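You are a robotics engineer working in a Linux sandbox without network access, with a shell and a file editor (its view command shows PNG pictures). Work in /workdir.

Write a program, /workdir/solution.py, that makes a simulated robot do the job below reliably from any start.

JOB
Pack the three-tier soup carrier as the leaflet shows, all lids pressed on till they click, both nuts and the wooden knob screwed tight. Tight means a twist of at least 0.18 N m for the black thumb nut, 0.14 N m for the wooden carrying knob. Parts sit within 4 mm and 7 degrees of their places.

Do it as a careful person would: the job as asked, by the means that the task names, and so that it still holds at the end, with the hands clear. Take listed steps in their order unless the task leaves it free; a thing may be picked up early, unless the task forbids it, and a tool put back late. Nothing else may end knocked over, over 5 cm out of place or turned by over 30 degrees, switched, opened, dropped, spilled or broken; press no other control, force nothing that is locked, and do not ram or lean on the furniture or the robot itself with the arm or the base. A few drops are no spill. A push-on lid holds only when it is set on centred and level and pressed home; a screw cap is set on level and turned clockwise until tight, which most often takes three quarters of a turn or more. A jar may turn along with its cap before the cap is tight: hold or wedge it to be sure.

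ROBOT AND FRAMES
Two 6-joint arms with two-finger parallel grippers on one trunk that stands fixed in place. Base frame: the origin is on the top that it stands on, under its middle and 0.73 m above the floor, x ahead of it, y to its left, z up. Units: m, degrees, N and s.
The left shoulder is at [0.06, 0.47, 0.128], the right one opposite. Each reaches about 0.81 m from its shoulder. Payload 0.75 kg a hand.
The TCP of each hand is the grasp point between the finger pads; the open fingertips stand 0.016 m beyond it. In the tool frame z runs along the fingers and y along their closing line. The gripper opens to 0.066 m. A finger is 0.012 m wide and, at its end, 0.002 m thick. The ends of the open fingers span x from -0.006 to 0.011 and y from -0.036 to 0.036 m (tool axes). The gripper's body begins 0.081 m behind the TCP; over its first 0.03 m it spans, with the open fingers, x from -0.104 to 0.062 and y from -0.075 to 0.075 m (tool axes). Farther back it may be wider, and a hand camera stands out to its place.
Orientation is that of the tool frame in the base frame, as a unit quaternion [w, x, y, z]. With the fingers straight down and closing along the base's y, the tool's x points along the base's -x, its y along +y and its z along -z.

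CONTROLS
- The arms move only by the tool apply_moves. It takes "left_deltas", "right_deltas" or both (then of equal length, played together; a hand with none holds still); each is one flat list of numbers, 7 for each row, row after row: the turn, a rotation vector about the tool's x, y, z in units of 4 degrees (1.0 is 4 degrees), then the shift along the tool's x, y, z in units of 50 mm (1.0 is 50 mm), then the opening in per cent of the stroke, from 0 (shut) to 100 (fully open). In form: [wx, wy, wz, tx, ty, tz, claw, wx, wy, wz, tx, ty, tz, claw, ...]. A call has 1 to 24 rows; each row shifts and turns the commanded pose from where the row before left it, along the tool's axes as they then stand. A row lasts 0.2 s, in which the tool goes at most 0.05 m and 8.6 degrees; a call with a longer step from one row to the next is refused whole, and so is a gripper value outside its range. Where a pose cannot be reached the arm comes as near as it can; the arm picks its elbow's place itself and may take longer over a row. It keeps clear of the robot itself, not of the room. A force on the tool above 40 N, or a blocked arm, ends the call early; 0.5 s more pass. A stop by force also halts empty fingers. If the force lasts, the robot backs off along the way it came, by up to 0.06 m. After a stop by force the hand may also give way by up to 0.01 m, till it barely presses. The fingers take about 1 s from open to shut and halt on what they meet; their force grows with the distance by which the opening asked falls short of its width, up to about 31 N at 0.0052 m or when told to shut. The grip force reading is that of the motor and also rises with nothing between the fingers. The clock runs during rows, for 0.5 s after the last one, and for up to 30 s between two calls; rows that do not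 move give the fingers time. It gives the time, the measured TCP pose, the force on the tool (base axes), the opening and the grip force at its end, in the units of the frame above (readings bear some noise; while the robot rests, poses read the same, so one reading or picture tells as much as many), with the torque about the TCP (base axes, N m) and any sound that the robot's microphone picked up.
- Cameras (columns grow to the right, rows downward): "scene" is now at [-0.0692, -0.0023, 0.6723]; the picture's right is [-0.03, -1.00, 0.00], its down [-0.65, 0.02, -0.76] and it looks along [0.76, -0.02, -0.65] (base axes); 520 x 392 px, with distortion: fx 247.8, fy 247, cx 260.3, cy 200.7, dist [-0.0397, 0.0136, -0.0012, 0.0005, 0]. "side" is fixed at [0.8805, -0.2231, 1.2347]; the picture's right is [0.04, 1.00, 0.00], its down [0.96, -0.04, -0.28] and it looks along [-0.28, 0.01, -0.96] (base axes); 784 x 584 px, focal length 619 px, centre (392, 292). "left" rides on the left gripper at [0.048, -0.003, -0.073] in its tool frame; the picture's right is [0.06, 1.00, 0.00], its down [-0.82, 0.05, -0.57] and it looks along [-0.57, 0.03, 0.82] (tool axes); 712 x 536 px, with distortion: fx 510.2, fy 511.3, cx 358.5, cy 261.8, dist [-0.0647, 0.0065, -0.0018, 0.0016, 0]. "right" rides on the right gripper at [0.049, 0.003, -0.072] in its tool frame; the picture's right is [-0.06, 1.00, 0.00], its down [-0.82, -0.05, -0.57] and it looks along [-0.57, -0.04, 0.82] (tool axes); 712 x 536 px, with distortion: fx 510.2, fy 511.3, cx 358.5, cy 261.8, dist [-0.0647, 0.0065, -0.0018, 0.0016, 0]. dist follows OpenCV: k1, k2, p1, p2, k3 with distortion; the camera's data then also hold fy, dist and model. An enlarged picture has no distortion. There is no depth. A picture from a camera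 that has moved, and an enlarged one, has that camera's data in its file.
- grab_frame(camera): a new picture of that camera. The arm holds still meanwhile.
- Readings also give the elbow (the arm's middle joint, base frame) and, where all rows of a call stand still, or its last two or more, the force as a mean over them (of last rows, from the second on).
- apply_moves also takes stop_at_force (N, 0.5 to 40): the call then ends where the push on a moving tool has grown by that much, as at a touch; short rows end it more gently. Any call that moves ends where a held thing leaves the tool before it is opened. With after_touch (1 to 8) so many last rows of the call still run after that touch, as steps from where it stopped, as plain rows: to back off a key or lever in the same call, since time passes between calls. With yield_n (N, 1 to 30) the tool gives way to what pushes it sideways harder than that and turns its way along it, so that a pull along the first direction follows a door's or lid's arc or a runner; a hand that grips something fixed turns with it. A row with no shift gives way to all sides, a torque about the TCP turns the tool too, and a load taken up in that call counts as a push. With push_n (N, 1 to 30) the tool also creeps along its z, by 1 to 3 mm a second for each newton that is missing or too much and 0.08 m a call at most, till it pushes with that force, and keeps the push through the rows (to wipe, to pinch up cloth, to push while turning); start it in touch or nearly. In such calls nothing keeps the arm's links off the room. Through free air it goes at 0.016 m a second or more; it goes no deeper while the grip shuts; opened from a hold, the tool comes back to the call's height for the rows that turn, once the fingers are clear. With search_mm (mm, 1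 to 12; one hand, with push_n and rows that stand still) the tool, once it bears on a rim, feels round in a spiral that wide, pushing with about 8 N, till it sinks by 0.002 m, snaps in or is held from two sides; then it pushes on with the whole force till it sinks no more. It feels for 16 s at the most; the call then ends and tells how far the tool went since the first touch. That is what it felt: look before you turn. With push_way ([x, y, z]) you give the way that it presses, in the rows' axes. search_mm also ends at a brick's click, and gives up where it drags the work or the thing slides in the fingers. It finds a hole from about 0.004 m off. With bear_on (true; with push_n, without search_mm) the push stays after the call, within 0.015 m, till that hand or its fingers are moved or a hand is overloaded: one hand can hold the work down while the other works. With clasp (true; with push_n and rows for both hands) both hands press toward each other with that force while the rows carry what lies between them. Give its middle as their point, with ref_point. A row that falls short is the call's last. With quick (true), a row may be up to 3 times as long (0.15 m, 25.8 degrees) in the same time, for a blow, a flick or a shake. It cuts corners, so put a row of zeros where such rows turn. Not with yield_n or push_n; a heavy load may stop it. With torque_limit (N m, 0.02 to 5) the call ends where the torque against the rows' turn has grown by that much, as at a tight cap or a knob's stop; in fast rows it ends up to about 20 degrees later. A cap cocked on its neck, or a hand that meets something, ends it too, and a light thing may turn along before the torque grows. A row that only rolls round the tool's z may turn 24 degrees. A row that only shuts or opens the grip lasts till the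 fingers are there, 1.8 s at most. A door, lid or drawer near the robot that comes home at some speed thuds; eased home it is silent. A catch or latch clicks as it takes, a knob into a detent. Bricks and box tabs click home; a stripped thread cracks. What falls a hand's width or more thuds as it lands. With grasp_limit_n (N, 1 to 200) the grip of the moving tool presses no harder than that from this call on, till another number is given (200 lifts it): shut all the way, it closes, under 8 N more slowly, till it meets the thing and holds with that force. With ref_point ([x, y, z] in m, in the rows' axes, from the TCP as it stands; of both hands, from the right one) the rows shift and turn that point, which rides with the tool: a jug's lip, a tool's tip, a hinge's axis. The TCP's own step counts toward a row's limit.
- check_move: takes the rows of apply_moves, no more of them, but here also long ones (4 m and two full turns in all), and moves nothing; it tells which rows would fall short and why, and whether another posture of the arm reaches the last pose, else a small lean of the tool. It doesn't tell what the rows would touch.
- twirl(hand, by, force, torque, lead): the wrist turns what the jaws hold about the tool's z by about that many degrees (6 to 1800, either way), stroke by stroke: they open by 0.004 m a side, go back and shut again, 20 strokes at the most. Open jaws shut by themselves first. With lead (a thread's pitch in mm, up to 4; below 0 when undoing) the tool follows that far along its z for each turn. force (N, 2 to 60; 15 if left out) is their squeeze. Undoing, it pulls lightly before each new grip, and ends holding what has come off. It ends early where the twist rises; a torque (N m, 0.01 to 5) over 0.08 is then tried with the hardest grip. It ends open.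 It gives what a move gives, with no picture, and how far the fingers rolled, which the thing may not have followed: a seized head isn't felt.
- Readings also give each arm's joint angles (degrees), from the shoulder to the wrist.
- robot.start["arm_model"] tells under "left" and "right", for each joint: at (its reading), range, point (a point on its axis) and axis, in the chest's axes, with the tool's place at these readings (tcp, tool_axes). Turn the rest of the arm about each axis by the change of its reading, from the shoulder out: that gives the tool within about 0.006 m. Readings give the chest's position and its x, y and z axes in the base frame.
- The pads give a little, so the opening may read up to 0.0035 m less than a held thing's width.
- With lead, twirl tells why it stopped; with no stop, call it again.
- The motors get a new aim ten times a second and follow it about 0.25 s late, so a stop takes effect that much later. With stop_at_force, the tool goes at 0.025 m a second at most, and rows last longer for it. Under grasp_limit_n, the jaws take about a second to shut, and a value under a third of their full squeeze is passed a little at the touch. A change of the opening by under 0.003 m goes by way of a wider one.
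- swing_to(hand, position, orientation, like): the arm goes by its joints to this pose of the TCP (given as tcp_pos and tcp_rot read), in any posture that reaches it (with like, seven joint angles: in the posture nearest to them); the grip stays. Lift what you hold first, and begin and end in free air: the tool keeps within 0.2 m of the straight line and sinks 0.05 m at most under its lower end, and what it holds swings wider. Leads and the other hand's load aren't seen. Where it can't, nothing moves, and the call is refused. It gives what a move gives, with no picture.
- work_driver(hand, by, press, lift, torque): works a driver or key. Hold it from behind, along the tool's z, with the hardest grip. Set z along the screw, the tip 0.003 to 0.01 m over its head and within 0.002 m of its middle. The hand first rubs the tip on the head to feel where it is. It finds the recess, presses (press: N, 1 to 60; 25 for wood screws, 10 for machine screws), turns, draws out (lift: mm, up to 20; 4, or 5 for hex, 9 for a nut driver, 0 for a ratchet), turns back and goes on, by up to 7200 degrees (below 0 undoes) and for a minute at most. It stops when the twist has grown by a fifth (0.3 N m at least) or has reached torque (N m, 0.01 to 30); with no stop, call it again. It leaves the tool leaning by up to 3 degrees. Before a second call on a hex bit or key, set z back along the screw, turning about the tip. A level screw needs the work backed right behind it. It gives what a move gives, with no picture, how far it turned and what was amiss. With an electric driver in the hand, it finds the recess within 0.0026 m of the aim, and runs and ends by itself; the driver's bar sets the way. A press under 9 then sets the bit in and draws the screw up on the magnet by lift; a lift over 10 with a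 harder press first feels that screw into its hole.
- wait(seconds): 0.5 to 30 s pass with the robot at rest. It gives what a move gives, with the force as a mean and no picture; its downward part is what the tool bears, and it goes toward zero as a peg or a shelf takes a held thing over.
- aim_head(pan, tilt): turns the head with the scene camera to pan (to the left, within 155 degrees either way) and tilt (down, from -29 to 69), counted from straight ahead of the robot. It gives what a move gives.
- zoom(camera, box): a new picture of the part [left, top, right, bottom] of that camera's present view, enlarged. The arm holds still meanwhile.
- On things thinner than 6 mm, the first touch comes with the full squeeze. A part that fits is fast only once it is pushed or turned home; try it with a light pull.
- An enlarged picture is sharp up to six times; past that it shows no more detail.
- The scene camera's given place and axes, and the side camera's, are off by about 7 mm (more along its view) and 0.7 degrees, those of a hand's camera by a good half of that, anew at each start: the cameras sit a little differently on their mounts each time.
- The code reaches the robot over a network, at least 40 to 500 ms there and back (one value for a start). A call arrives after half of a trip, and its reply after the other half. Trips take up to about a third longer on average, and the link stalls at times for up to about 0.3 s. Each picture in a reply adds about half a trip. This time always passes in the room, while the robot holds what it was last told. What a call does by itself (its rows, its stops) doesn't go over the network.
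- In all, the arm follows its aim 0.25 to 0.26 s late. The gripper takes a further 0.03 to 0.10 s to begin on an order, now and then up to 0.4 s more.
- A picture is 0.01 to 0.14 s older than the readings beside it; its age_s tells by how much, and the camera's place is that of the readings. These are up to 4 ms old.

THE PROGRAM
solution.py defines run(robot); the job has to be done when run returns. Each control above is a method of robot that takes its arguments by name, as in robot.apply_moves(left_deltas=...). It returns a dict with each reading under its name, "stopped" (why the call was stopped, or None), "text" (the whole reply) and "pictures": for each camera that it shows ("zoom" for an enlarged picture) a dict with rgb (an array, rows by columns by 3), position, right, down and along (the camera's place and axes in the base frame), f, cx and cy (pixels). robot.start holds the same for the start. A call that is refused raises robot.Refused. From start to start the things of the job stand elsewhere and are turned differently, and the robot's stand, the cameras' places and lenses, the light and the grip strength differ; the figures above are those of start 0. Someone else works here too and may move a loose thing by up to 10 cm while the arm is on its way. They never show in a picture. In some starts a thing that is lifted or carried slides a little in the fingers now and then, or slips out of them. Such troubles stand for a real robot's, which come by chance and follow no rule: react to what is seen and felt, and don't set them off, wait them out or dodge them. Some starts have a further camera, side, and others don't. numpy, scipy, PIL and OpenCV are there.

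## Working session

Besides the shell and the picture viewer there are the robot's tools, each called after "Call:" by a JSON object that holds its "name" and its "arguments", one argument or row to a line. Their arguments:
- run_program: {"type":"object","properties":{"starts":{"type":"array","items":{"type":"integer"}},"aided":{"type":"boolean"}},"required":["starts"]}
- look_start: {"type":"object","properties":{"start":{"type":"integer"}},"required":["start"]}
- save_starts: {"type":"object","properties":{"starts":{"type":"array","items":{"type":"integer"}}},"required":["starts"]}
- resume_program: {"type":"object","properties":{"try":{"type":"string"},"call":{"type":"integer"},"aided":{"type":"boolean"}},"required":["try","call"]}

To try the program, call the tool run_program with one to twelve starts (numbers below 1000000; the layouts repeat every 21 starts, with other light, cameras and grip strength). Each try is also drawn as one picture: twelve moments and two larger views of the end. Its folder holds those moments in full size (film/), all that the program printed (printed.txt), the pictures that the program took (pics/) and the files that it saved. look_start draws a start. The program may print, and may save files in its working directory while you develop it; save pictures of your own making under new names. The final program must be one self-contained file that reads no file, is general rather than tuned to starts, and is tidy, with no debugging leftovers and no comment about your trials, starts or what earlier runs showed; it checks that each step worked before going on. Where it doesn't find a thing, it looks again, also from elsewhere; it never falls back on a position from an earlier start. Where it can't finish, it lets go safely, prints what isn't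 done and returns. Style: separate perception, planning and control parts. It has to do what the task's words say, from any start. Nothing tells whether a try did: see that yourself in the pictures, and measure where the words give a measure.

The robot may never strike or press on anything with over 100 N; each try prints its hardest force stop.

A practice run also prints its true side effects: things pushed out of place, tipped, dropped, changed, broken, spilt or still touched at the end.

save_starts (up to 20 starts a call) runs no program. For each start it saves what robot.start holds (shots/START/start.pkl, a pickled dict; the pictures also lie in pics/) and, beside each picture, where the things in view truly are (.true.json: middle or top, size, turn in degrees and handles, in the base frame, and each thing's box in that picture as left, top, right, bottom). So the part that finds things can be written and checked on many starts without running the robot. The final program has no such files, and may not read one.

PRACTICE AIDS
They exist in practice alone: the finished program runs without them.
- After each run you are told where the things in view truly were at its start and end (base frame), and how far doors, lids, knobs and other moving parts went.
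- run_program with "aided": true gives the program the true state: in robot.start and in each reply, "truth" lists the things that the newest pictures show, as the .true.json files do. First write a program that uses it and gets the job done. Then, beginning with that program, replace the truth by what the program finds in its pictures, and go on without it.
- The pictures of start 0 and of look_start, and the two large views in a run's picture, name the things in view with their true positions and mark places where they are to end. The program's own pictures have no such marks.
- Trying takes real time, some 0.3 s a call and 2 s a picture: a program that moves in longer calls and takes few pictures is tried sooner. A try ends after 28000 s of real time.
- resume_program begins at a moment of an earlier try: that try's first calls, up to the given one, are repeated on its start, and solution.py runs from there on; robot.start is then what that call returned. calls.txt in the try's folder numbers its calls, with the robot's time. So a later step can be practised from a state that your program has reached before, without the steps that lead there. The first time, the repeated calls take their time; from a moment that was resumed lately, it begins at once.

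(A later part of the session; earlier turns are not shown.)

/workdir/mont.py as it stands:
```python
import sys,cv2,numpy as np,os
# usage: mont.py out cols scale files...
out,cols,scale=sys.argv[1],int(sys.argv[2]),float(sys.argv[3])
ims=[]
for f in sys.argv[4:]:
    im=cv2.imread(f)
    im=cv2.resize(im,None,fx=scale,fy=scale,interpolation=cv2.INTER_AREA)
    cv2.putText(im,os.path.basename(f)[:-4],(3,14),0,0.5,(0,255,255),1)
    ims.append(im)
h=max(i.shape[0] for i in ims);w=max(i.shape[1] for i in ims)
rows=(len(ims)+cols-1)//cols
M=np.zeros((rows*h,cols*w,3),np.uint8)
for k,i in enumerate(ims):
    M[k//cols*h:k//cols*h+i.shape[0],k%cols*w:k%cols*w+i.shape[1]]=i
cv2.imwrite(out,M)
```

```bash
cd /workdir && cat src/c_parts.py; cat sm lr
```

```text
from b_kinematics import *

# -----------------------------------------------------------------------------
# The kinds of things on the table, each drawn with its foot at the origin
# -----------------------------------------------------------------------------

ROD_X = 74
SOCKET_Y = -73.9
BOARD_TOP = 0.009
BOARD_HALF = np.array([0.165, 0.165])


class Kind:
    """What things of one kind have in common.

    paints: colours, each with points of the surface that show it.
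    period: the turn after which the thing looks the same; 0 if it is round.
    foot: the radius of the face that it stands on, if that is round.
    match: how well pictures must match for such a thing to count as found.
    """

    def __init__(self, name, count, solids, paints, period=0.0, foot=0.0, mass=0.02, match=0.42):
        self.name, self.count, self.period, self.foot = name, count, period, foot * MM
        self.mass, self.match = mass, match
        self.shape = Shape(*solids)
        self.paints = {colour: np.vstack(points) for colour, points in paints.items()}
        self.radius = self.shape.high[:2].max()
        self.height = self.shape.high[2]
        self.surface = self.shape.surface(self.shape.radius / 8, self.shape.radius / 6)
        self.skin = self.shape.surface(max(2.5 * MM, self.shape.radius / 45), 12 * MM)
        self.bulk = Shape(tube(0, foot + 3, -5, self.height / MM)) if foot else self.shape

    def __deepcopy__(self, memo):
        return self

    def stances(self, toppled=False):
        """The axes with which such a thing may stand, or else lie."""
        if toppled:
            turns = np.arange(0, 2 * np.pi, 0.009 / self.shape.radius)
            return [rot_z(turn) @ rot_x(np.pi / 2) for turn in turns] + [rot_x(np.pi)]
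        return [rot_z(turn) for turn in ([0] if self.foot else np.arange(0, self.period, 0.009 / self.radius))]


def tin(name, colour, fittings, mass, **paints):
    body = Lathe([(0, 0), (56, 0), (56.3, 4.2), (60, 4.2), (60, 50.1), (57.5, 50.1), (57.5, 4.5), (0, 4.5)])
    ears = [solid for x in (1, -1) for solid in (tube(7.4, 10.1, 37, 41.4, (x * ROD_X, 0)),
                                                 box((x * 59.5, x * 65), (-4, 4), (37, 41.4)))]
    paints = {colour: [ring(60, 16), ring(60, 30)], "grey": [ring(57.5, 44)], **paints}
    return Kind(name, 1, [body, *ears, *fittings], paints, np.pi, 56, mass, match=0.3)


def squashed(kind, width):
    """A soft, round thing as it looks when it is squeezed to that width along its y."""
    corners = np.vstack([ring(*station, 24) for station in kind.shape.solids[0].profile / MM]) - kind.shape.middle
    stretch = min(width / 2 / kind.radius, 1) ** np.array([-0.16, 0.9, -0.16])
    return Kind(kind.name, 1, [Hull((corners * stretch + kind.shape.middle) / MM)], {})


def strip(start, end):
    return np.linspace(start, end, 8) * MM


FRAME = Kind("frame", 1, [
    Lathe([(0, 0), (85, 0), (85.8, 1), (85.8, 7), (85, 8), (0, 8)]),
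    *(Lathe([(0, 8), (5.2, 8), (5.2, 170), (2.7, 170), (2.7, 187), (0, 187)], (x, 0)) for x in (ROD_X, -ROD_X)),
    box((-10, 10), (SOCKET_Y - 5.5, SOCKET_Y + 5.5), (8, 42)),
    box((-7.2, 7.2), (SOCKET_Y - 2.8, SOCKET_Y + 2.8), (41.9, 42.01))],
    {"steel": [ring(30, 8), ring(60, 8)]}, 2 * np.pi, 85, 1.4)
BLUE_TIN = tin("blue tin", "blue", [box((-57.6, 57.6), (-1.1, 1.1), (5, 24.4)),
                                    box((-1.1, 1.1), (-57.6, 57.6), (5, 24.4))], 0.15)
GREEN_TIN = tin("green tin", "green", [*(tube(22.5, 25, 5, 10.1, (x, 0)) for x in (28, -28)),
                                       *(tube(11, 13.5, 5, 16, (0, y)) for y in (39, -39))], 0.15)
RED_TIN = tin("red tin", "red", [tube(0, 57.6, 7, 31)], 0.3, yellow=[ring(20, 31), ring(42, 31)])
STEEL_LID = Kind("steel lid", 1, [
    Lathe([(0, 0), (56, 0), (56, 5.2), (60.2, 5.2), (60.2, 7), (13.8, 7), (13.8, 24), (0, 24)])],
    {"steel": [ring(35, 7), ring(52, 7)], "black": [ring(13.8, 16), ring(7, 24)]}, foot=56, mass=0.1)
YOKE = Kind("yoke", 1, [
    box((-88, 88), (-12, 12), (0, 4.2)), tube(0, 2.7, 4.2, 17),
    *(tube(0, 4, 4.1, 4.21, (x, 0)) for x in (ROD_X, -ROD_X))],
    {"steel": [strip((-62, y, 4.2), (62, y, 4.2)) for y in (-6, 6)]}, np.pi, mass=0.08, match=0.48)
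SPOON = Kind("spoon", 1, [
    box((-5.9, 5.9), (-1.5, 1.5), (0, 104)),
    Hull([(r * x * 16, y, 125 + r * z * 22.3) for x, z, _ in ring(1000, 0, 24)
          for r, y in ((1, 0), (0.7, 2.2), (0.7, -2.2))])],
    {"grey": [strip((0, y, 115), (0, y, 138)) for y in (-2.2, 2.2)]}, np.pi, match=0.55)
SPOON_HANDLE = Kind("spoon", 1, SPOON.shape.solids[:1], {})
POT_LID = Kind("pot lid", 2, [Lathe([(0, 0), (24.3, 0), (24.4, 13.3), (23.2, 15.1), (0, 15.1)])],
               {"orange": [ring(10, 15.1), ring(19, 15.1), ring(24.4, 8)]}, foot=24.3)
POT = Kind("pot", 2, [Lathe([(0, 0), (21, 0), (21, 29.1), (17.9, 29.1), (17.9, 20.5), (0, 20.5)])],
           {"white": [ring(21, 23), ring(19.5, 29.1)], "chutney": [ring(9, 20.5)]}, foot=21, mass=0.04)
ROLL = Kind("roll", 4, [Lathe([(0, 0), (14.6, 0), (18.5, 4.3), (19.4, 13), (17.2, 21), (12.4, 27), (0, 30)])],
            {"crust": [ring(17.2, 21), ring(12.4, 27), ring(5, 29)]}, foot=16, match=0.48)
KNOB = Kind("knob", 1, [Lathe([(0, 0), (13, 0), (17.8, 12), (18.8, 23.6), (16, 31), (9, 33.8), (0, 33.8)])],
            {"brown": [ring(18.2, 16), ring(17.4, 27.5), ring(8, 33.8)]}, foot=13)
PHIAL = Kind("phial", 2, [Lathe([(0, 0), (9, 0), (9, 26.7), (9.6, 26.7), (9.6, 37), (9, 37.7), (0, 37.7)])],
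             {"yellow": [ring(9, 10), ring(9, 20)], "black": [ring(9.6, 32), ring(5, 37.7)]}, foot=9, match=0.35)
NUT = Kind("nut", 2, [Lathe([(3.3, 0), (13.1, 0), (14.5, 2.8), (14.5, 14.2), (12.8, 16.1), (3.3, 16.1)])],
           {"black": [ring(14.4, 8), ring(10, 16.1)]}, foot=13.1)
PART_KINDS = (FRAME, BLUE_TIN, GREEN_TIN, RED_TIN, STEEL_LID, YOKE, SPOON, POT_LID, POT, ROLL, KNOB, PHIAL, NUT)
# What a hand's camera may see of a thing from so near by that the rest is out of view.
DETAILS = {FRAME: [Kind("socket", 1, FRAME.shape.solids[3:], {}),
                   *(Kind("stud", 1, [tube(0, 2.7, 176, 187, (x, 0))], {}) for x in (ROD_X, -ROD_X))],
           YOKE: [Kind("stud", 1, YOKE.shape.solids[1:2], {})]}

BOARD = Kind("board", 2, [box((-165, 165), (-165, 165), (0, 9))],
             {"wood": [strip((-150, y, 9), (150, y, 9)) for y in (-150, -75, 0, 75, 150)]}, np.pi, match=0.25)
LEAFLET = Kind("leaflet", 1, [
    slab([(0, 3), (-3.5, 1), (-147, 262), (-150.5, 260)], 210), box((-190, 0), (-210, 210), (0, 3)),
    *(Hull([(x, y + side, z) for x, z in ((-5, 3), (-180, 3), (-127, 220)) for side in (-1.5, 1.5)])
      for y in (-125, 125))],
    {"grey": [strip((x, -200, 3), (x, 200, 3)) for x in (-30, -90)]}, 2 * np.pi, match=0.25)
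RESTS = Kind("yoke rests", 1, [box((x - 6, x + 6), (-15.5, 15.5), (-8, 0)) for x in (46, -46)], {})
HOLDER = Kind("spoon holder", 1, [box((-10, 10), (-5.5, 5.5), (0, 34))],
              {"brown": [strip((-7, y, 6), (7, y, 28)) for y in (-5.5, 5.5)]}, np.pi)
HELD_SPOON = Kind("spoon holder", 1, [*HOLDER.shape.solids, *SPOON.shape.solids],
                  {colour: [points] for kind in (HOLDER, SPOON) for colour, points in kind.paints.items()},
                  np.pi, match=0.3)
#!/bin/bash
# sm run starts...: summary
r=$1;shift
for s in "$@"; do echo "== $s"; grep -E "SEAT [a-z]|UNABLE|stopped|heard" /workdir/runs/${r}_start$s/log.txt | sed -E "s/ [0-9]+s / /; s/\['[a-z_]+', .*//; s/; the commanded.*//; s/TEXT [a-z_]+ //" | cut -c1-100 | awk '{k=$0; sub(/^[0-9]+ /,"",k); if(k!=p)print; p=k}' | head -${N:-9}; done
#!/bin/bash
# lr run start from to
awk -v a=$3 -v b=$4 '$1>=a && $1<=b' /workdir/runs/$1_start$2/log.txt | grep -v MARK | sed -E "s/ [0-9]+s +/ /; s/; the commanded.*//" | cut -c1-${W:-140}
```

```bash
cd /workdir && sed -n 103,255p src/h_grips.py
```

```text
def come_down(room, tool, opening, least_rise, worst):
    """The end at a tool pose, unless it costs more than worst. The tighter the way down is, the closer it is checked."""
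    cost, rise, reached = 0.0, 0.0, 0.0
    while rise < least_rise + 0.12:
        raised = shifted(tool, rise * UP)
        q = room.arm.joints(raised)
        if q is None:
            return End(cost + 0.5, tool, reached) if reached >= least_rise else NO_END
        fingers, ground, palm = room.around_hand(raised, opening)
        palm = min(palm, room.around_links(q))
        cost, reached = max(cost, awkwardness(q) + tightness(fingers, ground, palm)), rise
        if cost >= worst:
            return NO_END
        if rise >= least_rise and min(fingers, ground, palm) > FREE:
            break
        step = np.clip(min(1.3 * palm, 0.01 + fingers), 0.005, 0.02)
        rise = min(rise + step, least_rise) if rise < least_rise else rise + step
    return End(cost, tool, reached)


def best_end(room, poses, grip, spread, least_rise):
    """The best way for the room's arm to have a thing at one of the poses, with that grip."""
    best = NO_END
    options = [(awkwardness(room.arm.joints(pose @ grip.tool)), pose @ grip.tool) for pose in poses]
    for least, tool in sorted(options, key=rank):
        if least < best.cost:
            best = min(best, come_down(room, tool, grip.width + spread, least_rise, best.cost), key=rank)
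    return best


class Stop:
    """A pose at which a thing is taken or left, with the best end there for each arm and grip."""

    def __init__(self, rooms, kind, pose, spread=SPREAD_TO_TAKE, rest=False):
        self.poses, self.spread = {room.arm: pose for room in rooms}, spread
        poses, rise = likenesses(kind, pose), free_rise(rooms[0], kind, pose)
        self.ends = [best_end(room, likenesses(kind, pose, grip.slouch) if rest and grip.slouch else poses, grip, spread, rise)
                     for room in rooms for grip in GRIPS[kind]]
        self.costs = np.array([end.cost for end in self.ends]) + [grip.cost / 2 for _ in rooms for grip in GRIPS[kind]]

    def join(self, other):
        """Takes in the ends that another stop has for a further arm."""
        self.poses, self.ends, self.costs = {**self.poses, **other.poses}, self.ends + other.ends, np.r_[self.costs, other.costs]
        return self

    def to(self, other):
        """The cost of one move from here to another stop."""
        return np.min(self.costs + other.costs) + MOVE_COST

    def by_one_arm_to(self, other):
        """The least that the ends here and at another stop cost for the same arm."""
        return sum(stop.costs.reshape(len(SIDES), -1).min(1) for stop in (self, other)).min()

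    def by_a_rest_to(self, other):
        """About what it costs at the least to get to another stop with a change of grip on the way."""
        return self.costs.min() + other.costs.min() + 2.5 * MOVE_COST


def rooms_without(world, thing, further=()):
    return [Room(world, arm, thing, False, further) for arm in world.arms.values()]


def first_stop(world, thing):
    """The stop at which a thing is taken, with the fingers less wide apart if there is no room otherwise."""
    rooms = rooms_without(world, thing)
    stop = Stop(rooms, thing.kind, thing.pose)
    if stop.costs.min() > 5:
        narrow = Stop(rooms, thing.kind, thing.pose, SPREAD_TO_LEAVE)
        narrow.costs += 1.5
        stop = min(stop, narrow, key=lambda option: option.costs.min())
    np.add.at(stop.costs, thing.grips_tried, 0.6)
    return stop


def last_stop(rooms, seat):
    """The stop at which a part is let go at its seat, by each arm no higher above it than need be."""
    def lowest(room):
        best = None
        for drop in seat.drops:
            extra = DROP_COST * (drop - seat.drops[0])
            if not best or best.costs.min() > 2 + extra:
                stop = Stop([room], seat.kind, shifted(seat.pose, drop * UP), SPREAD_TO_LEAVE)
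                stop.costs += extra
                best = min(stop, best or stop, key=lambda option: option.costs.min())
        return best

    return functools.reduce(Stop.join, map(lowest, rooms))


def resting_places(world, thing, room):
    """A few level poses with free space around them: near either arm, between them, and beyond the frame."""
    kind = thing.kind
    if kind is SPOON:
        return [holder.pose for holder in world.of(HOLDER)]
    spots = grid([0.2, -0.5], [0.64, 0.5], 0.015)
    space = cKDTree(room.points[room.points[:, 2] < 0.2, :2]).query(spots)[0] - kind.radius
    gaps = world.off_board(spots)
    level = (gaps < -max(kind.foot, 0.4 * kind.radius) - 0.004) | (gaps > kind.radius + 0.008)
    spots, space, gaps = (values[level & (space > 0.01)] for values in (spots, space, gaps))
    spans = np.array([norm(spots - arm.chain.shoulder[:2]) for arm in world.arms.values()]).T
    costs = 4 * np.exp(-space / 0.02) + 30 * np.maximum(0.36 - spans.min(1), 0)
    nearby, beyond = 2 * norm(spots - thing.middle[:2]), 99 * (spots[:, 0] < world.of(FRAME)[0].pose[0, 3] + 0.06)
    wishes = [*itertools.product([nearby], ((0.52, 2), (0.57, 0.72), (0.62, 0.72), (0.59, 0.62))),
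              *itertools.product([beyond], ((0.62, 0.72), (0.65, 0.65), (0.66, 0.7)))]
    chosen = {np.argmin(costs + wish + 60 * np.maximum(spans - reaches[::way], 0).sum(1))
              for wish, reaches in wishes for way in (1, -1) if len(spots)}
    stances = [rot_z(turn) for turn in np.arange(0, kind.period or 1, 60 * DEG)]
    if kind is PHIAL and tilt_of(thing.pose) > 45 * DEG:
        stances += [rot_z(turn * DEG) @ rot_x(np.pi / 2) for turn in (-35, 35)]
    return [make_pose([*spots[i], BOARD_TOP * (gaps[i] < 0) - (kind.surface @ axes[2]).min()], axes) for i in chosen for axes in stances]


# One move of a thing, with the cost of all that bring it to its goal, and whether it is the last of them.
Move = collections.namedtuple("Move", "cost thing way arm grip take spread goal leave last")


def plan_move(world, thing, finish, reserved=()):
    """The first of the moves that bring a thing to its last stop; with reserved points, one to a rest clear of them."""
    start = first_stop(world, thing)
    rooms = rooms_without(world, thing, reserved)
    left = {} if reserved else {finish: 0.0}
    if reserved or thing.kind is not SPOON and start.to(finish) > start.by_a_rest_to(finish):
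        rests = [Stop(rooms, thing.kind, pose, rest=True) for pose in resting_places(world, thing, rooms[0])]
        left.update({rest: min(rest.to(finish), 100 if reserved else np.inf) for rest in rests})
        for rest, other in 3 * list(itertools.permutations(rests, 2)):
            left[rest] = min(left[rest], rest.to(other) + left[other])
    cost, stop = min(((start.to(stop) + left[stop], stop) for stop in left), key=rank, default=(np.inf, None))
    if cost == np.inf:
        raise Unable(f"no hand can {'take' if start.costs.min() == np.inf else 'place'} the {thing.name}")
    way = np.argmin(start.costs + stop.costs)
    room, grip = list(itertools.product(rooms, GRIPS[thing.kind]))[way]
    return Move(cost, thing, way, room.arm, grip, start.ends[way], start.spread, stop.poses[room.arm], stop.ends[way], stop is finish)


def passing_trouble(world, thing, start, finish):
    """How hard it is to pass a thing to the other arm, where only that one can bring it to its last stop."""
    if thing.kind is SPOON:
        return start.to(finish) - MOVE_COST
    if start.by_one_arm_to(finish) <= start.by_a_rest_to(finish):
        return 0.0
    try:
        return max(plan_move(world, thing, finish).cost - start.by_a_rest_to(finish) - MOVE_COST, 0)
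    except Unable:
        return np.inf


def hindrance(world, thing):
    """The small thing nearby without which a thing that is hard to take would be much easier to take, or None."""
    cost = min(first_stop(world, thing).costs.min(), 50)
    for other in sorted(world.known(), key=lambda other: norm(other.middle - thing.middle))[1:] if cost > 7 else ():
        if other.kind in SMALL_KINDS and not other.parent and norm(other.middle - thing.middle) < 0.16:
            cleared = copy.deepcopy(world)
            cleared.things[world.things.index(other)].lose()
```

```bash
cd /workdir && grep -E "FASTEN|SEAT [a-z]|heard|MOVE steel|MOVE yoke|MOVE nut" runs/037_start52/log.txt | tail -32 | cut -c1-140
```

```text
742 1149s SEAT phial True [-1.3 0.1 0.9 0.2 0.6 -0.0]
807 1214s SEAT red tin False [-0.2 -0.3 0.1 0.1 -0.2 -0.6]
807 1214s SEAT red tin True [-0.2 -0.3 0.1 0.1 -0.2 -0.6]
808 1216s MOVE steel lid left pitch 30 at [-2.3 0.0 28.0] cost 0.2/2.5 [563.6 325.8 9.3] tilt 0 -> [404.3 -18.9 147.6] SEAT
843 1254s SEAT steel lid False [0.1 -0.4 1.0 0.1 0.1 0.0]
845 1260s FASTEN steel lid left pitch 30 at [-4.3 0.0 46.0] cost 0.7 [404.2 -19.4 146.5]
852 1265s TEXT swing_to ['heard: snap']
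858 1271s SEAT steel lid False [-0.3 0.4 -0.3 0.1 0.1 0.0]
858 1271s SEAT steel lid True [-0.3 0.4 -0.3 0.1 0.1 0.0]
859 1273s MOVE yoke left pitch 0 at [14.0 0.0 16.7] cost 1.3/10.4 [462.1 105.7 18.3] tilt 1 -> [412.7 238.8 9.0] rest
879 1305s MOVE yoke left pitch 20 at [12.9 -0.0 18.9] cost 0.6/4.5 [413.1 239.0 10.0] tilt 0 -> [404.4 -18.1 171.2] SEAT
914 1341s SEAT yoke False [-0.2 -3.5 1.5 0.4 -0.8 -1.1]
914 1341s MOVE yoke left pitch 38 at [18.7 0.0 15.9] cost 0.3/2.9 [404.2 -21.5 172.7] tilt 1 -> [404.4 -18.0 171.1] SEAT
947 1371s SEAT yoke False [-1.6 -5.3 2.0 0.3 -0.8 -1.5]
947 1371s MOVE yoke left pitch 38 at [-18.7 -0.0 15.9] cost 0.3/2.9 [402.9 -23.3 173.1] tilt 1 -> [404.5 -18.1 171.1] SEAT
980 1401s SEAT yoke False [-0.6 -4.3 1.5 0.4 -0.8 -1.1]
980 1401s MOVE yoke left pitch 30 at [-19.7 -0.0 16.0] cost 0.4/2.9 [404.0 -22.4 172.6] tilt 1 -> [404.6 -18.1 171.1] SEAT
1014 1431s SEAT yoke False [-1.6 -5.2 2.0 0.3 -0.9 -1.5]
1014 1431s MOVE yoke left pitch 30 at [19.7 0.0 16.0] cost 0.4/2.9 [403.0 -23.4 173.1] tilt 1 -> [404.6 -18.1 171.1] SEAT
1051 1464s SEAT yoke False [-1.5 -4.3 1.9 0.3 -0.8 -1.7]
1051 1464s MOVE yoke left pitch 30 at [24.3 -0.0 16.0] cost 0.4/2.9 [403.1 -22.4 172.9] tilt 1 -> [404.6 -18.1 171.1] SEAT
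1088 1497s SEAT yoke False [-1.1 -4.5 1.7 0.3 -0.8 -1.2]
1088 1497s MOVE yoke left pitch 30 at [-24.3 0.0 16.0] cost 0.4/2.9 [403.6 -22.6 172.8] tilt 1 -> [404.7 -18.2 171.1] SEAT
1122 1527s SEAT yoke False [-1.2 -4.3 1.8 0.3 -0.8 -1.3]
1122 1527s MOVE yoke left pitch 38 at [25.3 -0.0 15.9] cost 0.4/3.1 [403.5 -22.5 172.8] tilt 1 -> [404.7 -18.2 171.1] SEAT
1155 1558s SEAT yoke False [-0.5 -4.3 1.8 0.3 -0.8 -1.4]
1155 1558s MOVE yoke left pitch 38 at [-25.3 0.0 15.9] cost 0.4/3.1 [404.2 -22.5 172.9] tilt 1 -> [404.7 -18.2 171.0] SEAT
1190 1590s SEAT yoke False [-1.1 -4.5 1.8 0.3 -0.8 -1.6]
1190 1590s MOVE yoke left pitch 20 at [22.9 -0.0 15.7] cost 0.5/3.1 [403.6 -22.6 172.8] tilt 1 -> [404.7 -18.2 171.0] SEAT
1232 1626s SEAT yoke False [-0.7 -3.6 1.6 0.4 -0.8 -0.9]
1232 1626s MOVE yoke left pitch 20 at [-22.9 0.0 15.7] cost 0.5/3.2 [404.0 -21.8 172.7] tilt 1 -> [404.7 -18.2 171.0] SEAT
1268 1658s SEAT yoke False [-1.1 -4.6 1.8 0.3 -0.8 -1.3]
```

```bash
cd /workdir && W=130 ./lr 037 52 886 925; ls runs/037_start52/ov | awk -F. '$1>=895 && $1<=925' | sort -n | tr '\n' ' '
```

```text
887 see left yoke ok q0.75 v0.63 s1.1 [0.0 -0.1 -0.2 -0.8 0.7 -0.3] +0
888 see scene yoke ok q0.66 v0.85 s2.9 [-2.1 0.9 1.6 0.4 -0.3 -0.2] +2
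890 see left yoke ok q0.80 v0.63 s4.2 [0.1 -0.1 -0.1 -0.5 0.1 0.1] +0
891 see scene yoke ok q0.67 v0.43 s1.8 [-1.2 -0.6 1.2 0.2 0.1 -0.1] +2
892 see right yoke ok q0.56 v0.95 s2.1 [-1.6 -4.7 1.7 2.0 -0.7 -1.0] +5
894 see left yoke ok q0.81 v0.63 s2.0 [1.9 3.0 -1.8 -0.2 -0.5 1.0] +1
895 see scene yoke ok q0.61 v0.45 s1.3 [-1.2 0.1 1.1 -0.3 0.3 -0.1] +2
896 see right yoke ok q0.55 v0.96 s4.3 [-1.3 -1.8 1.2 0.6 0.4 -0.1] +5
900 settle 4 [0.3 3.1 2.7] -> [-0.0 0.4 -0.4]
901 sink 6.3 [0.7 -1.0 -4.6] F [0.1 1.0 2.7]
902 sink 1.8 [0.1 -0.4 -1.5] F [-1.9 2.5 2.0]
903 see left yoke ok q0.71 v0.63 s2.6 [0.2 0.1 -0.1 -0.5 0.3 -0.1] +1
904 see scene yoke ok q0.61 v0.45 s1.0 [-0.4 -0.2 0.3 -0.2 0.2 -0.0] +2
905 see right yoke ok q0.57 v0.95 s3.7 [-0.9 -1.9 0.7 0.9 -0.1 -0.1] +5
905 gate True [0.3 -0.5 -3.5 0.1 0.4 -0.2]
907 settle 2 [0.3 -0.5 12.5] -> [0.6 0.2 1.3]
907 letgo [0.6 0.2 1.3] tilt 0
912 see left yoke ok q0.79 v0.72 s4.2 [4.2 -2.2 -3.8 -1.1 -0.4 -0.1] +1
913 see scene yoke ok q0.70 v0.93 s4.0 [-0.9 1.3 1.1 -0.4 1.2 0.0] +3
914 see right yoke ok q0.57 v0.96 s2.5 [-2.7 -4.3 3.4 2.0 -1.4 -1.1] +5
914 SEAT yoke False [-0.2 -3.5 1.5 0.4 -0.8 -1.1]
914 MOVE yoke left pitch 38 at [18.7 0.0 15.9] cost 0.3/2.9 [404.2 -21.5 172.7] tilt 1 -> [404.4 -18.0 171.1] SEAT
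916 see left yoke ok q0.68 v0.66 s3.6 [2.6 2.8 -2.5 0.1 0.1 1.0] +1
920 settle 1 [-0.7 -0.9 -4.1] -> [-0.0 -0.5 -1.3]
921 fingers [23.0]
923 see left yoke ok q0.78 v0.52 s1.2 [0.5 -0.2 0.4 0.6 -1.1 -0.5] +0
924 see scene yoke ok q0.62 v0.42 s1.5 [0.7 0.1 -0.3 -0.2 0.3 -0.1] +2
925 see right yoke ok q0.58 v0.83 s3.8 [-1.1 -0.7 0.8 0.3 0.5 -0.1] +5
895.jpg 896.jpg 903.jpg 904.jpg 905.jpg 912.jpg 913.jpg 914.jpg 916.jpg 923.jpg 924.jpg 925.jpg 
```

```bash
cd /workdir && python mont.py /tmp/m.jpg 2 1.0 runs/037_start52/ov/{912,913,914,905}.jpg && echo ok; cat src/f_world.py | sed -n 1,175p
```

```text
ok
from e_belief import *

# =============================================================================
# Perception: finding and following the things
# =============================================================================

TABLE_LOW, TABLE_HIGH = np.array([0.12, -0.6]), np.array([0.78, 0.6])
SEARCH_CELL = 0.11
ROUGHNESS = {BOARD: 1.5, LEAFLET: 3.0, SPOON: 0.4, HELD_SPOON: 1.5, HOLDER: 0.5, ROLL: 0.3, KNOB: 0.25}
SECOND_THOUGHTS = sigmas(2.5, 2.5, 2, 2)
# A hand's camera sees what that hand holds always from the same side, and so with the same error in depth.
HELD_DEPTH_NOISE = 4 * MM
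TABLE_SPOTS = grid(TABLE_LOW, TABLE_HIGH, SEARCH_CELL)


def fit_noise(view, kind, pose):
    """The covariance of the errors that every fit has, however many edges it uses."""
    middle = apply(pose, kind.shape.middle)
    way = middle - view.eye
    blur = ROUGHNESS.get(kind, 0.12) * MM + 0.2 * norm(way) / view.f
    lean = blur / kind.shape.radius
    noise = np.diag(np.repeat([blur, lean], 3) ** 2)
    noise[:3, :3] += np.outer(way, way) * (1.5 * lean) ** 2
    to_origin = lever(pose[:3, 3] - middle)
    return to_origin @ noise @ to_origin.T


class World:
    """All things, arms and cameras, with one filter over their errors."""

    def __init__(self, arms, cameras):
        self.arms, self.cameras = arms, cameras
        self.things = [Thing(kind) for kind in (BOARD, LEAFLET, RESTS, HELD_SPOON, *PART_KINDS) for _ in range(kind.count)]
        self.filter = Filter([*arms.values(), *cameras.values(), *self.things])

    def of(self, *kinds):
        return [thing for thing in self.things if thing.kind in kinds]

    def known(self):
        return [thing for thing in self.things if thing.found]

    def solids(self, but=None):
        return [(thing.kind.shape, thing.pose) for thing in self.known() if thing is not but and thing.kind is not BOARD]

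    def off_board(self, spots):
        """How far spots lie outside the nearer board; below 0 is inside."""
        overs = [np.abs((spots - board.pose[:2, 3]) @ board.pose[:2, :2]) - BOARD_HALF for board in self.of(BOARD) if board.found]
        gaps = [norm(np.maximum(over, 0)) + np.minimum(over.max(-1), 0) for over in overs]
        return np.min([np.ones(spots.shape[:-1]), *gaps], 0)

    def rests(self, kind, spot, axes):
        """The poses in which a thing with these axes may have come to rest near a spot."""
        gap = self.off_board(spot[:2])
        out = np.r_[self.off_board(spot[:2] + 1e-6 * np.eye(2)) - gap, 0] / 1e-6
        foot = max(kind.foot, 0.012)
        if kind in (BOARD, LEAFLET):
            ways = [(0, np.zeros(3))]
        else:
            ways = [(height, np.zeros(3)) for height, fits in ((BOARD_TOP, gap < 0.008), (0, gap > foot - 0.012)) if fits]
            if -0.008 < gap < foot + 0.012:
                ways += [(BOARD_TOP / span, np.cross(UP, out) * np.arcsin(BOARD_TOP / (span * foot)))
                         for span in (1.1, 1.4, 1.9)]
        if kind is YOKE:
            ways += [(BOARD_TOP + 0.008, axes[:, 1] * lean * DEG) for lean in (0, 5, -5)]
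        return [make_pose([*spot[:2], height - (kind.surface @ axes[2]).min()], rotation(lean) @ axes)
                for height, lean in ways]

    def stands_flat(self, kind, pose):
        level = BOARD_TOP * (pose[2, 3] > BOARD_TOP / 2)
        return kind is not SPOON and abs(pose[2, 3] - level) < 2.5 * MM and tilt_of(pose) < 2.5 * MM / kind.radius

    def place(self, thing, pose, view):
        """Starts afresh with a thing that a view shows at a pose."""
        if self.stands_flat(thing.kind, pose):
            level = BOARD_TOP * (pose[2, 3] > BOARD_TOP / 2)
            pose = make_pose(view.at_height(view.project(pose[:3, 3]), level), rot_z(yaw_of(pose)))
            spread = sigmas(60, 0.2, 0.15, 5)
        else:
            spread = sigmas(60, 3, 0.15 / thing.kind.shape.radius, 8)
        thing.relative, thing.parent = pose, None
        self.filter.forget(thing, spread)
        across = np.linalg.svd([thing.middle - view.eye])[2][1:] @ lever(thing.middle - thing.pose[:3, 3])[:3]
        self.filter.measure(across @ self.filter.between(thing, view.camera), np.zeros(2), np.full(2, 2 * MM))

    def note_seated(self, thing, relative):
        """A part in its seat is level with what it rests on, and at a known height over that."""
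        thing.seated = True
        if thing.kind not in (ROLL, SPOON):
            change = np.r_[relative[2, 3] - thing.relative[2, 3], np.cross(thing.relative[:3, 2], UP)[:2]]
            self.filter.measure(np.eye(self.filter.size)[thing.slots][2:5], change, sigmas(0, 0.5, 0.2, 0)[2:5])

    def enter(self, view):
        """Takes over the postures of a view, and gives it the camera's pose and the robot's shapes."""
        for side, (q, opening) in view.postures.items():
            self.filter.move(self.arms[side], q, opening)
        view.pose = view.camera.pose
        view.robot = [(shape, pose) for arm in self.arms.values() for shape, pose in arm.solids()
                      if arm is not view.camera.parent or shape in FINGERS.values()]

    def shown_share(self, view, thing, detail=None):
        """The share of a thing, or of a detail of it, that lies in a view and is not hidden by others."""
        others = in_the_way(view, self.solids(but=thing), thing.middle, thing.kind.shape.radius)
        return view.visible(apply(thing.pose, (detail or thing.kind).surface[::5]), others).mean()

    def guise(self, view, thing):
        """What a view shows of a thing: the thing as it now looks, a detail, or None."""
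        share = self.shown_share(view, thing)
        details = (detail for detail in DETAILS.get(thing.kind, ()) if share < 0.2 and self.shown_share(view, thing, detail) > 0.5
                   and 0.03 < view.depth(apply(thing.pose, detail.shape.middle)) < 0.2)
        return next(details, thing.guise or thing.kind if share > 0.06 else None)

    @contextlib.contextmanager
    def looking_back(self):
        """Puts the arms back to their present postures after work on earlier views."""
        present = [(arm, arm.q, arm.opening) for arm in self.arms.values()]
        yield
        for posture in present:
            self.filter.move(*posture)

    def learn(self, view, thing, sought):
        """Fits a thing to a view and takes in the result. A sought thing that is not where expected is sought farther off."""
        self.enter(view)
        kind, others = self.guise(view, thing) or thing.kind, self.solids(but=thing)
        slopes, grain = self.filter.between(thing, view.camera), FINEST_GRAIN * (1.7 if thing.kind is ROLL else 1)
        prior = slopes @ self.filter.covariance @ slopes.T + fit_noise(view, kind, thing.pose)
        fit = Fit([view], kind, thing.pose, prior, others, grain)
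        if sought and fit.seen > 0.45 and not fit.good:
            wider = prior + slopes[:, thing.slots] * SECOND_THOUGHTS ** 2 @ slopes[:, thing.slots].T
            second = Fit([view], kind, thing.pose, wider, others, grain)
            if second.good and second.seen > 0.4 and (second.quality > fit.quality + 0.15 or fit.surprise > 5):
                self.filter.loosen(thing, SECOND_THOUGHTS)
                fit, prior = second, wider
        if fit.passable if sought or kind in DETAILS.get(thing.kind, ()) else fit.good:
            if thing.parent and thing.parent is view.camera.parent:
                depth = np.r_[unit(thing.middle - view.eye) * HELD_DEPTH_NOISE, 0, 0, 0]
                fit.weaken(prior, np.outer(depth, depth))
            self.filter.update(slopes, prior, fit.change, fit.information)
        return fit

    def observe(self, view, things, sought=None):
        """Learns from how the things look in a view, from the plainest to the sought one; returns the fit of each."""
        def plainness(thing):
            share = view.visible(apply(thing.pose, thing.kind.surface[::5]), []).mean()
            return (thing is not sought) * share ** 2 * thing.kind.shape.radius ** 0.3 / ROUGHNESS.get(thing.kind, 0.12)

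        self.enter(view)
        fits = {thing: self.learn(view, thing, thing is sought) for thing in sorted(things, key=plainness, reverse=True)}
        self.enter(view)
        return fits

    def find_bearings(self, view):
        """Learns roughly where a hand's camera points."""
        self.enter(view)
        _, pose = align(view, [(thing.kind.shape, thing.pose) for thing in self.known()])
        board = self.of(BOARD)[0]
        spot = view.at_height(view.centre, 0)
        moved = difference(view.pose @ inverse(pose) @ make_pose(spot), make_pose(spot))
        seen = np.kron(np.eye(2), view.pose[:3, :3].T)[[0, 1, 5]]
        slopes = seen @ lever(spot - board.pose[:3, 3]) @ self.filter.between(board, view.camera)
        self.filter.measure(slopes, seen @ moved, np.array([5 * MM, 5 * MM, 1.2 * DEG]))

    def glimpses(self, view, kind, spots, stances):
        """Yields a score, a middle and axes wherever the view hints at a thing near one of the spots."""
        for spot, axes in itertools.product(spots[np.argsort(spots @ view.pose[:2, 2])], stances):
            pose = make_pose([*spot, BOARD_TOP / 2 - (kind.surface @ axes[2]).min()], axes)
            middle = apply(pose, kind.shape.middle)
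            if view.shows(middle, -SEARCH_CELL / 2 * view.f / norm(middle - view.eye)):
                patch = view.whole(view.depth(middle) / view.f / max(kind.shape.radius / 30, 1.2 * MM))
                reach = int(0.6 * SEARCH_CELL * patch.f / patch.depth(middle))
                scores = patch.sweep_colours(kind, pose, None, reach)
                if scores.max() > 0.4:
                    scores = scores * patch.sweep_edges(*patch.outline(kind.shape, pose, None, 4)[1:3], reach)
                    tops = (scores == cv2.dilate(scores, np.ones((15, 15)))) & (scores > max(0.6 * scores.max(), 0.05))
                    for row, column in np.argwhere(tops)[:6]:
                        pixel = patch.project(middle) + [column - reach, row - reach]
```

View /tmp/m.jpg

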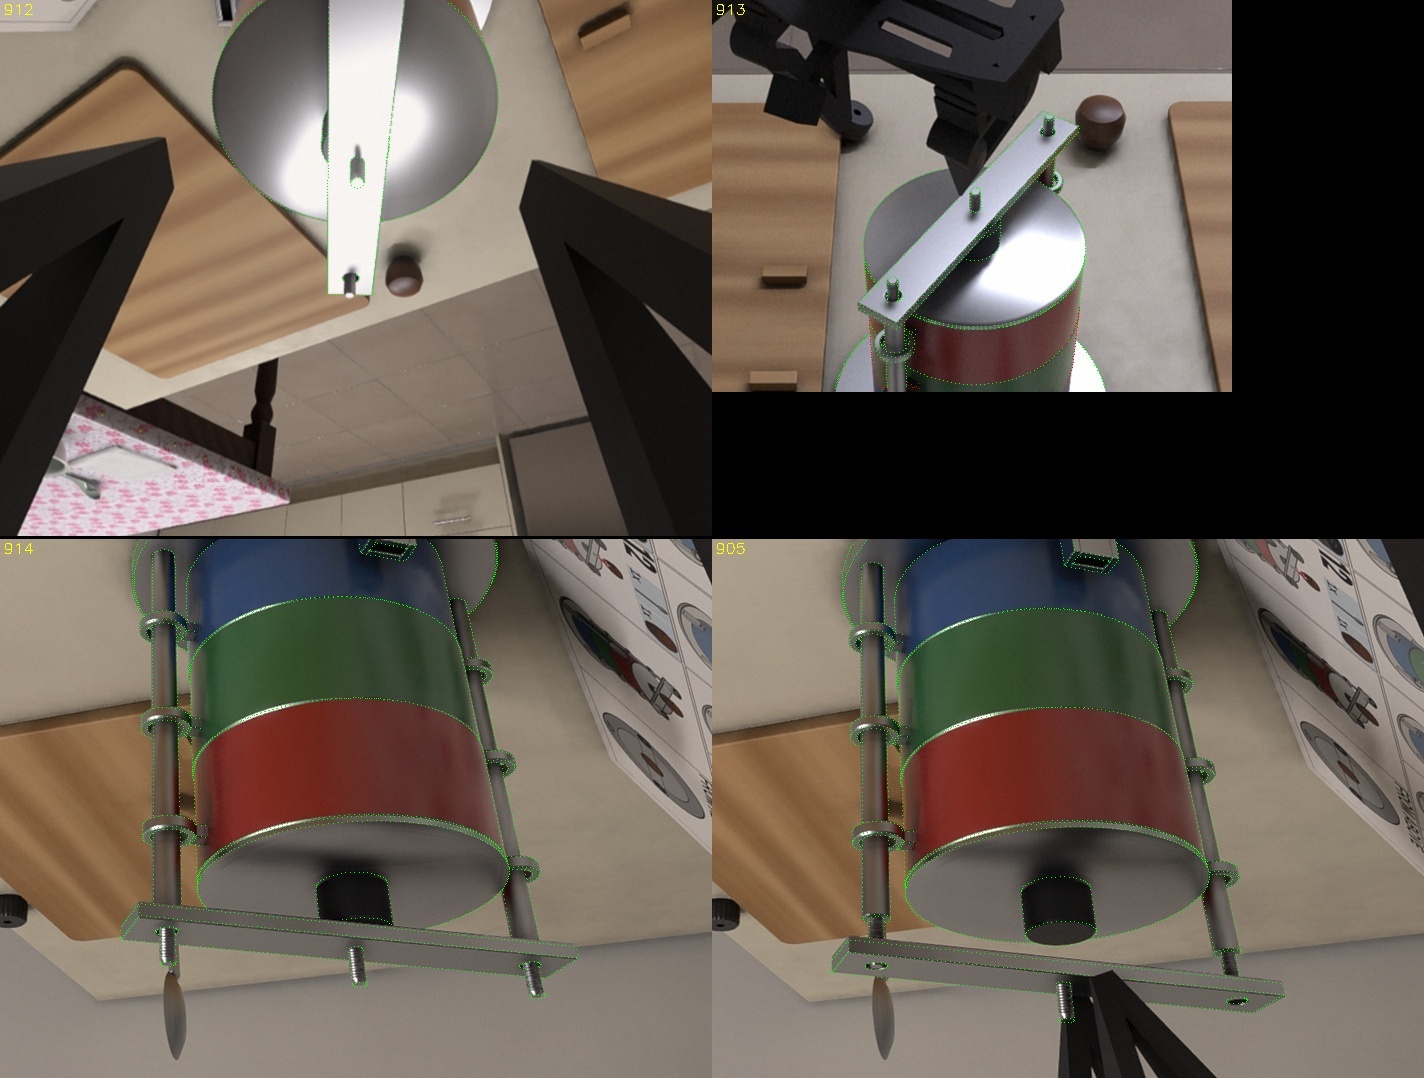

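```bash
cd /workdir && grep -E "STATION|MOVE" runs/037_start77/log.txt | cut -c1-150 | tail -8; W=130 ./lr 037 77 696 735
```

```text
519 1102s MOVE pot right pitch 30 at [-2.3 0.0 31.0] cost 0.2/7.9 [515.0 -93.8 9.1] tilt 0 -> [515.3 0.0 0.0] rest
540 1140s MOVE pot left pitch 26 at [-1.7 0.0 38.5] cost 1.0/5.4 [515.8 -1.2 -0.1] tilt 1 -> [359.3 54.7 57.6] SEAT
570 1199s MOVE pot right pitch 50 at [-4.8 0.0 30.0] cost 0.8/8.7 [627.3 -47.4 -0.1] tilt 0 -> [530.0 74.6 0.0] rest
590 1242s MOVE pot left pitch 10 at [0.6 0.0 29.9] cost 0.7/4.1 [529.8 73.5 0.1] tilt 0 -> [387.4 103.0 57.5] SEAT
627 1315s MOVE pot lid right pitch 50 at [-4.8 0.0 20.0] cost 0.6/8.3 [527.9 -162.9 9.1] tilt 0 -> [530.0 74.6 0.0] rest
648 1360s MOVE pot lid left pitch 10 at [0.6 0.0 19.9] cost 0.8/3.6 [529.7 75.2 0.1] tilt 0 -> [359.9 54.1 78.1] SEAT
696 1442s MOVE pot lid left pitch 45 at [-4.2 0.0 20.5] cost 2.2/8.3 [612.5 40.4 0.0] tilt 0 -> [530.0 298.5 9.0] rest
747 1534s MOVE pot lid left pitch 50 at [-4.8 0.0 20.0] cost 1.6/8.4 [614.2 46.7 0.4] tilt 1 -> [530.0 373.1 9.0] rest
696 MOVE pot lid left pitch 45 at [-4.2 0.0 20.5] cost 2.2/8.3 [612.5 40.4 0.0] tilt 0 -> [530.0 298.5 9.0] rest
698 see left pot lid ok q0.82 v1.00 s0.8 [-0.2 0.2 0.4 0.2 -0.1 -0.0] +1
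701 see left pot lid ok q0.85 v0.78 s1.8 [-0.1 1.0 -0.1 0.1 -0.1 -0.0] +0
703 fingers [47.9]
705 see left pot lid ok q0.83 v0.99 s0.8 [0.0 -0.2 0.6 -0.1 -0.4 0.0] +0
707 see left pot lid ok q0.82 v0.99 s0.3 [-0.0 0.1 -0.1 0.1 0.0 -0.0] +0
709 UNABLE the left hand is held up ['put_down', 'slide', 'follow', 'expect']
710 fingers [47.9]
712 see left pot lid BAD q0.29 v0.99 s4.8 [-0.0 -0.8 4.5 -2.8 0.1 -0.0] +0
713 see scene pot lid ok q0.68 v0.68 s4.3 [-5.4 -2.0 6.0 6.3 -1.9 0.2] +0 nut q0.02 v0.65 s0 yoke q0.01 v0.61 s0 knob q0.05 v0.44 
715 UNABLE the left hand is held up ['put_down', 'slide', 'follow', 'expect']
716 fingers [47.9]
718 see left pot lid faint q0.36 v1.00 s1.9 [0.4 -0.3 1.4 2.3 0.1 0.2] +0
720 UNABLE the left hand is held up ['put_down', 'slide', 'follow', 'expect']
721 fingers [47.9]
723 see left pot lid ok q0.58 v1.00 s4.0 [-0.3 -0.2 3.4 2.0 0.8 0.0] +0
725 UNABLE the left hand is held up ['put_down', 'slide', 'follow', 'expect']
726 fingers [47.9]
728 see left pot lid faint q0.40 v1.00 s1.5 [0.0 0.4 0.1 0.4 -0.8 -0.2] +0
729 letgo [1.7 -1.2 8.5] tilt 10
733 see left pot lid ok q0.52 v1.00 s4.1 [0.2 8.4 -4.6 -6.6 -0.6 -0.0] +1
734 see scene pot lid ok q0.75 v1.00 s2.6 [-1.8 0.1 1.1 -1.4 -0.2 0.6] +1 nut q0.10 v0.32 s0
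735 see right pot lid ok q0.72 v1.00 s4.3 [1.0 1.2 -1.1 -2.4 -0.2 0.5] +1 nut q0.04 v1.00 s0
735 UNABLE the nut is not where it was ['put_down', 'leave', 'inspect', 'check_standing']
```

```bash
cd /workdir && grep -E "STATION|MOVE|SEAT [a-z]" runs/037_start59/log.txt | cut -c1-150 | tail -32 | head -20; W=150 ./lr 037 59 680 712 | tail -22
```

```text
360 659s SEAT roll False [1.5 -1.5 0.3 -0.3 0.5 0.0]
360 659s SEAT roll True [1.5 -1.5 0.3 -0.3 0.5 0.0]
361 661s MOVE roll right pitch 45 at [-4.2 0.0 24.5] cost 0.8/8.8 [665.5 -106.9 0.0] tilt 0 -> [515.3 59.7 0.0] rest
387 702s MOVE roll left pitch -15 at [4.0 0.0 22.3] cost 1.2/5.1 [515.7 59.9 -0.3] tilt 2 -> [363.6 134.0 22.1] SEAT
426 766s SEAT roll False [0.2 1.0 0.5 -0.2 -0.6 0.0]
426 766s SEAT roll True [0.2 1.0 0.5 -0.2 -0.6 0.0]
427 768s MOVE green tin right pitch 40 at [-26.2 52.6 51.3] cost 0.4/3.2 [589.2 -326.7 9.0] tilt 0 -> [357.4 100.8 53.2] SEAT
492 834s SEAT green tin False [-0.2 -0.5 -0.0 0.1 0.0 0.1]
492 834s SEAT green tin True [-0.2 -0.5 -0.0 0.1 0.0 0.1]
493 836s MOVE pot right pitch 38 at [-3.3 0.0 30.9] cost 0.4/7.2 [357.8 -164.2 9.2] tilt 0 -> [515.3 59.7 0.0] rest
512 868s MOVE pot left pitch 20 at [-0.9 0.0 30.7] cost 0.4/3.8 [516.5 60.0 -0.2] tilt 0 -> [334.0 84.5 57.2] SEAT
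545 916s SEAT pot False [0.3 0.5 0.9 -0.0 0.2 -0.0]
545 916s SEAT pot True [0.3 0.5 0.9 -0.0 0.2 -0.0]
546 918s MOVE pot left pitch 26 at [-1.7 0.0 38.5] cost 0.9/5.1 [606.1 89.4 -0.2] tilt 0 -> [380.2 116.2 57.2] SEAT
576 959s SEAT pot False [0.7 -0.3 0.9 0.2 -0.1 0.0]
576 959s SEAT pot True [0.7 -0.3 0.9 0.2 -0.1 0.0]
577 961s MOVE pot lid right pitch 45 at [-4.2 0.0 20.5] cost 0.6/8.2 [606.3 -185.5 9.0] tilt 0 -> [530.0 74.6 0.0] rest
598 999s MOVE pot lid left pitch 20 at [-0.9 0.0 20.7] cost 0.6/4.1 [529.6 74.6 -0.2] tilt 0 -> [334.3 85.3 78.0] SEAT
634 1048s SEAT pot lid False [0.1 0.1 1.4 0.2 -0.4 -0.0]
644 1061s SEAT pot lid False [-0.0 0.5 0.0 0.2 -0.0 0.0]
689 settle 4 [0.6 -0.1 1.9] -> [0.1 -0.4 0.5]
690 sink 7.0 [-0.9 0.8 -8.5] F [-5.6 7.8 -1.6]
691 see left pot lid ok q0.74 v0.94 s0.3 [-0.0 -0.0 0.0 -0.2 -0.1 -0.0] +1
691 gate True [-0.9 0.2 -4.9 0.2 0.3 -0.0]
692 sink 4.6 [-0.4 0.5 -5.5] F [-4.2 7.9 -1.1]
692 letgo [-1.4 0.9 0.1] tilt 1
697 see left pot lid ok q0.77 v0.95 s0.8 [-0.1 -1.0 0.5 -0.6 0.5 -0.1] +4 frame q0.48 v1.00 s1
698 see scene pot lid ok q0.79 v0.74 s0.9 [-3.4 -0.8 4.3 0.1 0.0 -0.0] +6
699 see right pot lid ok q0.80 v0.67 s1.2 [0.3 0.5 -0.5 0.1 -0.5 0.2] +6
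699 SEAT pot lid False [-1.4 0.5 1.3 -0.4 0.2 0.0]
701 FASTEN pot lid left pitch 20 at [-2.9 0.0 36.8] cost 0.5 [379.3 116.4 76.4]
702 sink 5.0 [-0.5 -0.6 -4.5] F [-4.9 5.5 0.9]
703 TEXT swing_to ['heard: snap']
703 push 10 [377.8 117.6 91.7] F [3.1 -2.8 7.2]
707 see left pot lid ok q0.79 v1.00 s0.4 [-0.1 0.1 -0.1 -0.1 0.6 0.0] +2 frame q0.45 v1.00 s1
708 see scene pot lid ok q0.77 v0.66 s1.1 [-4.1 -0.9 5.5 -0.1 -0.1 0.0] +6
709 see right pot lid ok q0.78 v0.67 s1.4 [0.2 0.0 -0.2 -0.3 -0.5 0.1] +6
709 SEAT pot lid False [-1.5 0.8 0.1 -0.2 0.3 0.0]
709 SEAT pot lid True [-1.5 0.8 0.1 -0.2 0.3 0.0]
710 MOVE phial left pitch 0 at [2.0 0.0 41.5] cost 0.1/3.8 [514.3 329.5 8.9] tilt 1 -> [379.1 68.2 57.4] SEAT
712 see left phial ok q0.68 v1.00 s3.5 [8.0 1.8 1.7 0.2 2.9 -0.2] +1 knob q0.09 v1.00 s1
712 UNABLE the knob is not where it was ['f', 'take', 'inspect', 'check_standing']
```

```bash
cd /workdir && python mont.py /tmp/m.jpg 3 0.7 runs/037_start77/ov/{698,701,705,707,713,735}.jpg && echo ok; W=150 ./lr 037 59 644 684 | cut -c1-150; grep STATION runs/037_start{59,77}/log.txt
```

```text
ok
644 see right pot lid ok q0.77 v0.32 s1.1 [-0.0 -1.5 0.3 -0.2 0.5 -0.0] +5
644 SEAT pot lid False [-0.0 0.5 0.0 0.2 -0.0 0.0]
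644 SEAT pot lid True [-0.0 0.5 0.0 0.2 -0.0 0.0]
645 MOVE pot lid right pitch 50 at [-4.8 0.0 20.0] cost 1.6/9.2 [632.2 -12.5 0.0] tilt 0 -> [530.0 74.6 0.0] rest
648 see right pot lid ok q0.78 v1.00 s1.3 [-0.2 -0.0 -0.1 -0.4 0.3 0.0] +0
651 see right pot lid ok q0.82 v0.72 s1.0 [0.2 -0.3 0.2 -0.2 -0.1 0.0] +0
653 settle 1 [-0.3 0.1 1.9] -> [0.0 0.6 1.4]
654 fingers [46.9]
656 see right pot lid ok q0.82 v0.96 s0.3 [0.0 0.1 0.2 -0.2 0.1 0.0] +0
658 see right pot lid ok q0.83 v0.96 s0.1 [-0.0 0.0 0.0 0.0 0.0 0.0] +0
659 letgo [0.5 -0.9 0.7] tilt 0
664 see right pot lid ok q0.79 v1.00 s0.5 [-0.5 -0.0 0.0 -0.7 0.2 0.0] +0
665 see scene pot lid ok q0.78 v0.62 s0.8 [-2.2 -0.0 2.4 0.2 0.2 -0.1] +3
666 see left pot lid ok q0.84 v1.00 s1.6 [-0.2 0.5 0.3 0.7 -0.1 -0.1] +3
666 MOVE pot lid left pitch 20 at [-0.9 0.0 20.7] cost 0.6/3.9 [530.9 74.5 -0.2] tilt 0 -> [380.8 115.8 78.1] SEAT
669 see left pot lid ok q0.79 v1.00 s1.4 [-0.2 0.5 0.5 0.6 0.1 0.0] +0
672 see left pot lid ok q0.80 v0.92 s1.1 [-0.2 0.3 0.4 0.4 0.1 -0.0] +0
674 fingers [47.6]
676 see left pot lid ok q0.84 v0.94 s0.7 [0.0 0.3 -0.1 0.3 -0.1 -0.0] +0
679 see left pot lid ok q0.74 v0.94 s0.7 [-0.1 -0.1 -0.0 -0.0 0.1 0.0] +2
680 see scene pot lid ok q0.79 v0.36 s0.7 [-1.3 -0.6 1.7 -0.0 0.1 -0.0] +5
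681 see right pot lid ok q0.82 v0.68 s1.0 [-0.1 -0.1 0.5 0.1 -0.1 -0.0] +6
683 see left pot lid ok q0.73 v0.94 s0.4 [-0.0 -0.0 -0.0 -0.2 -0.0 -0.0] +0
684 see scene pot lid ok q0.69 v0.34 s0.5 [1.7 0.5 -2.1 -0.0 0.1 -0.0] +5
runs/037_start59/log.txt:146 344s STATION [358.3 97.0] 35 max trouble 1.9
runs/037_start77/log.txt:142 401s STATION [373.3 79.1] 59 max trouble 3.0
```

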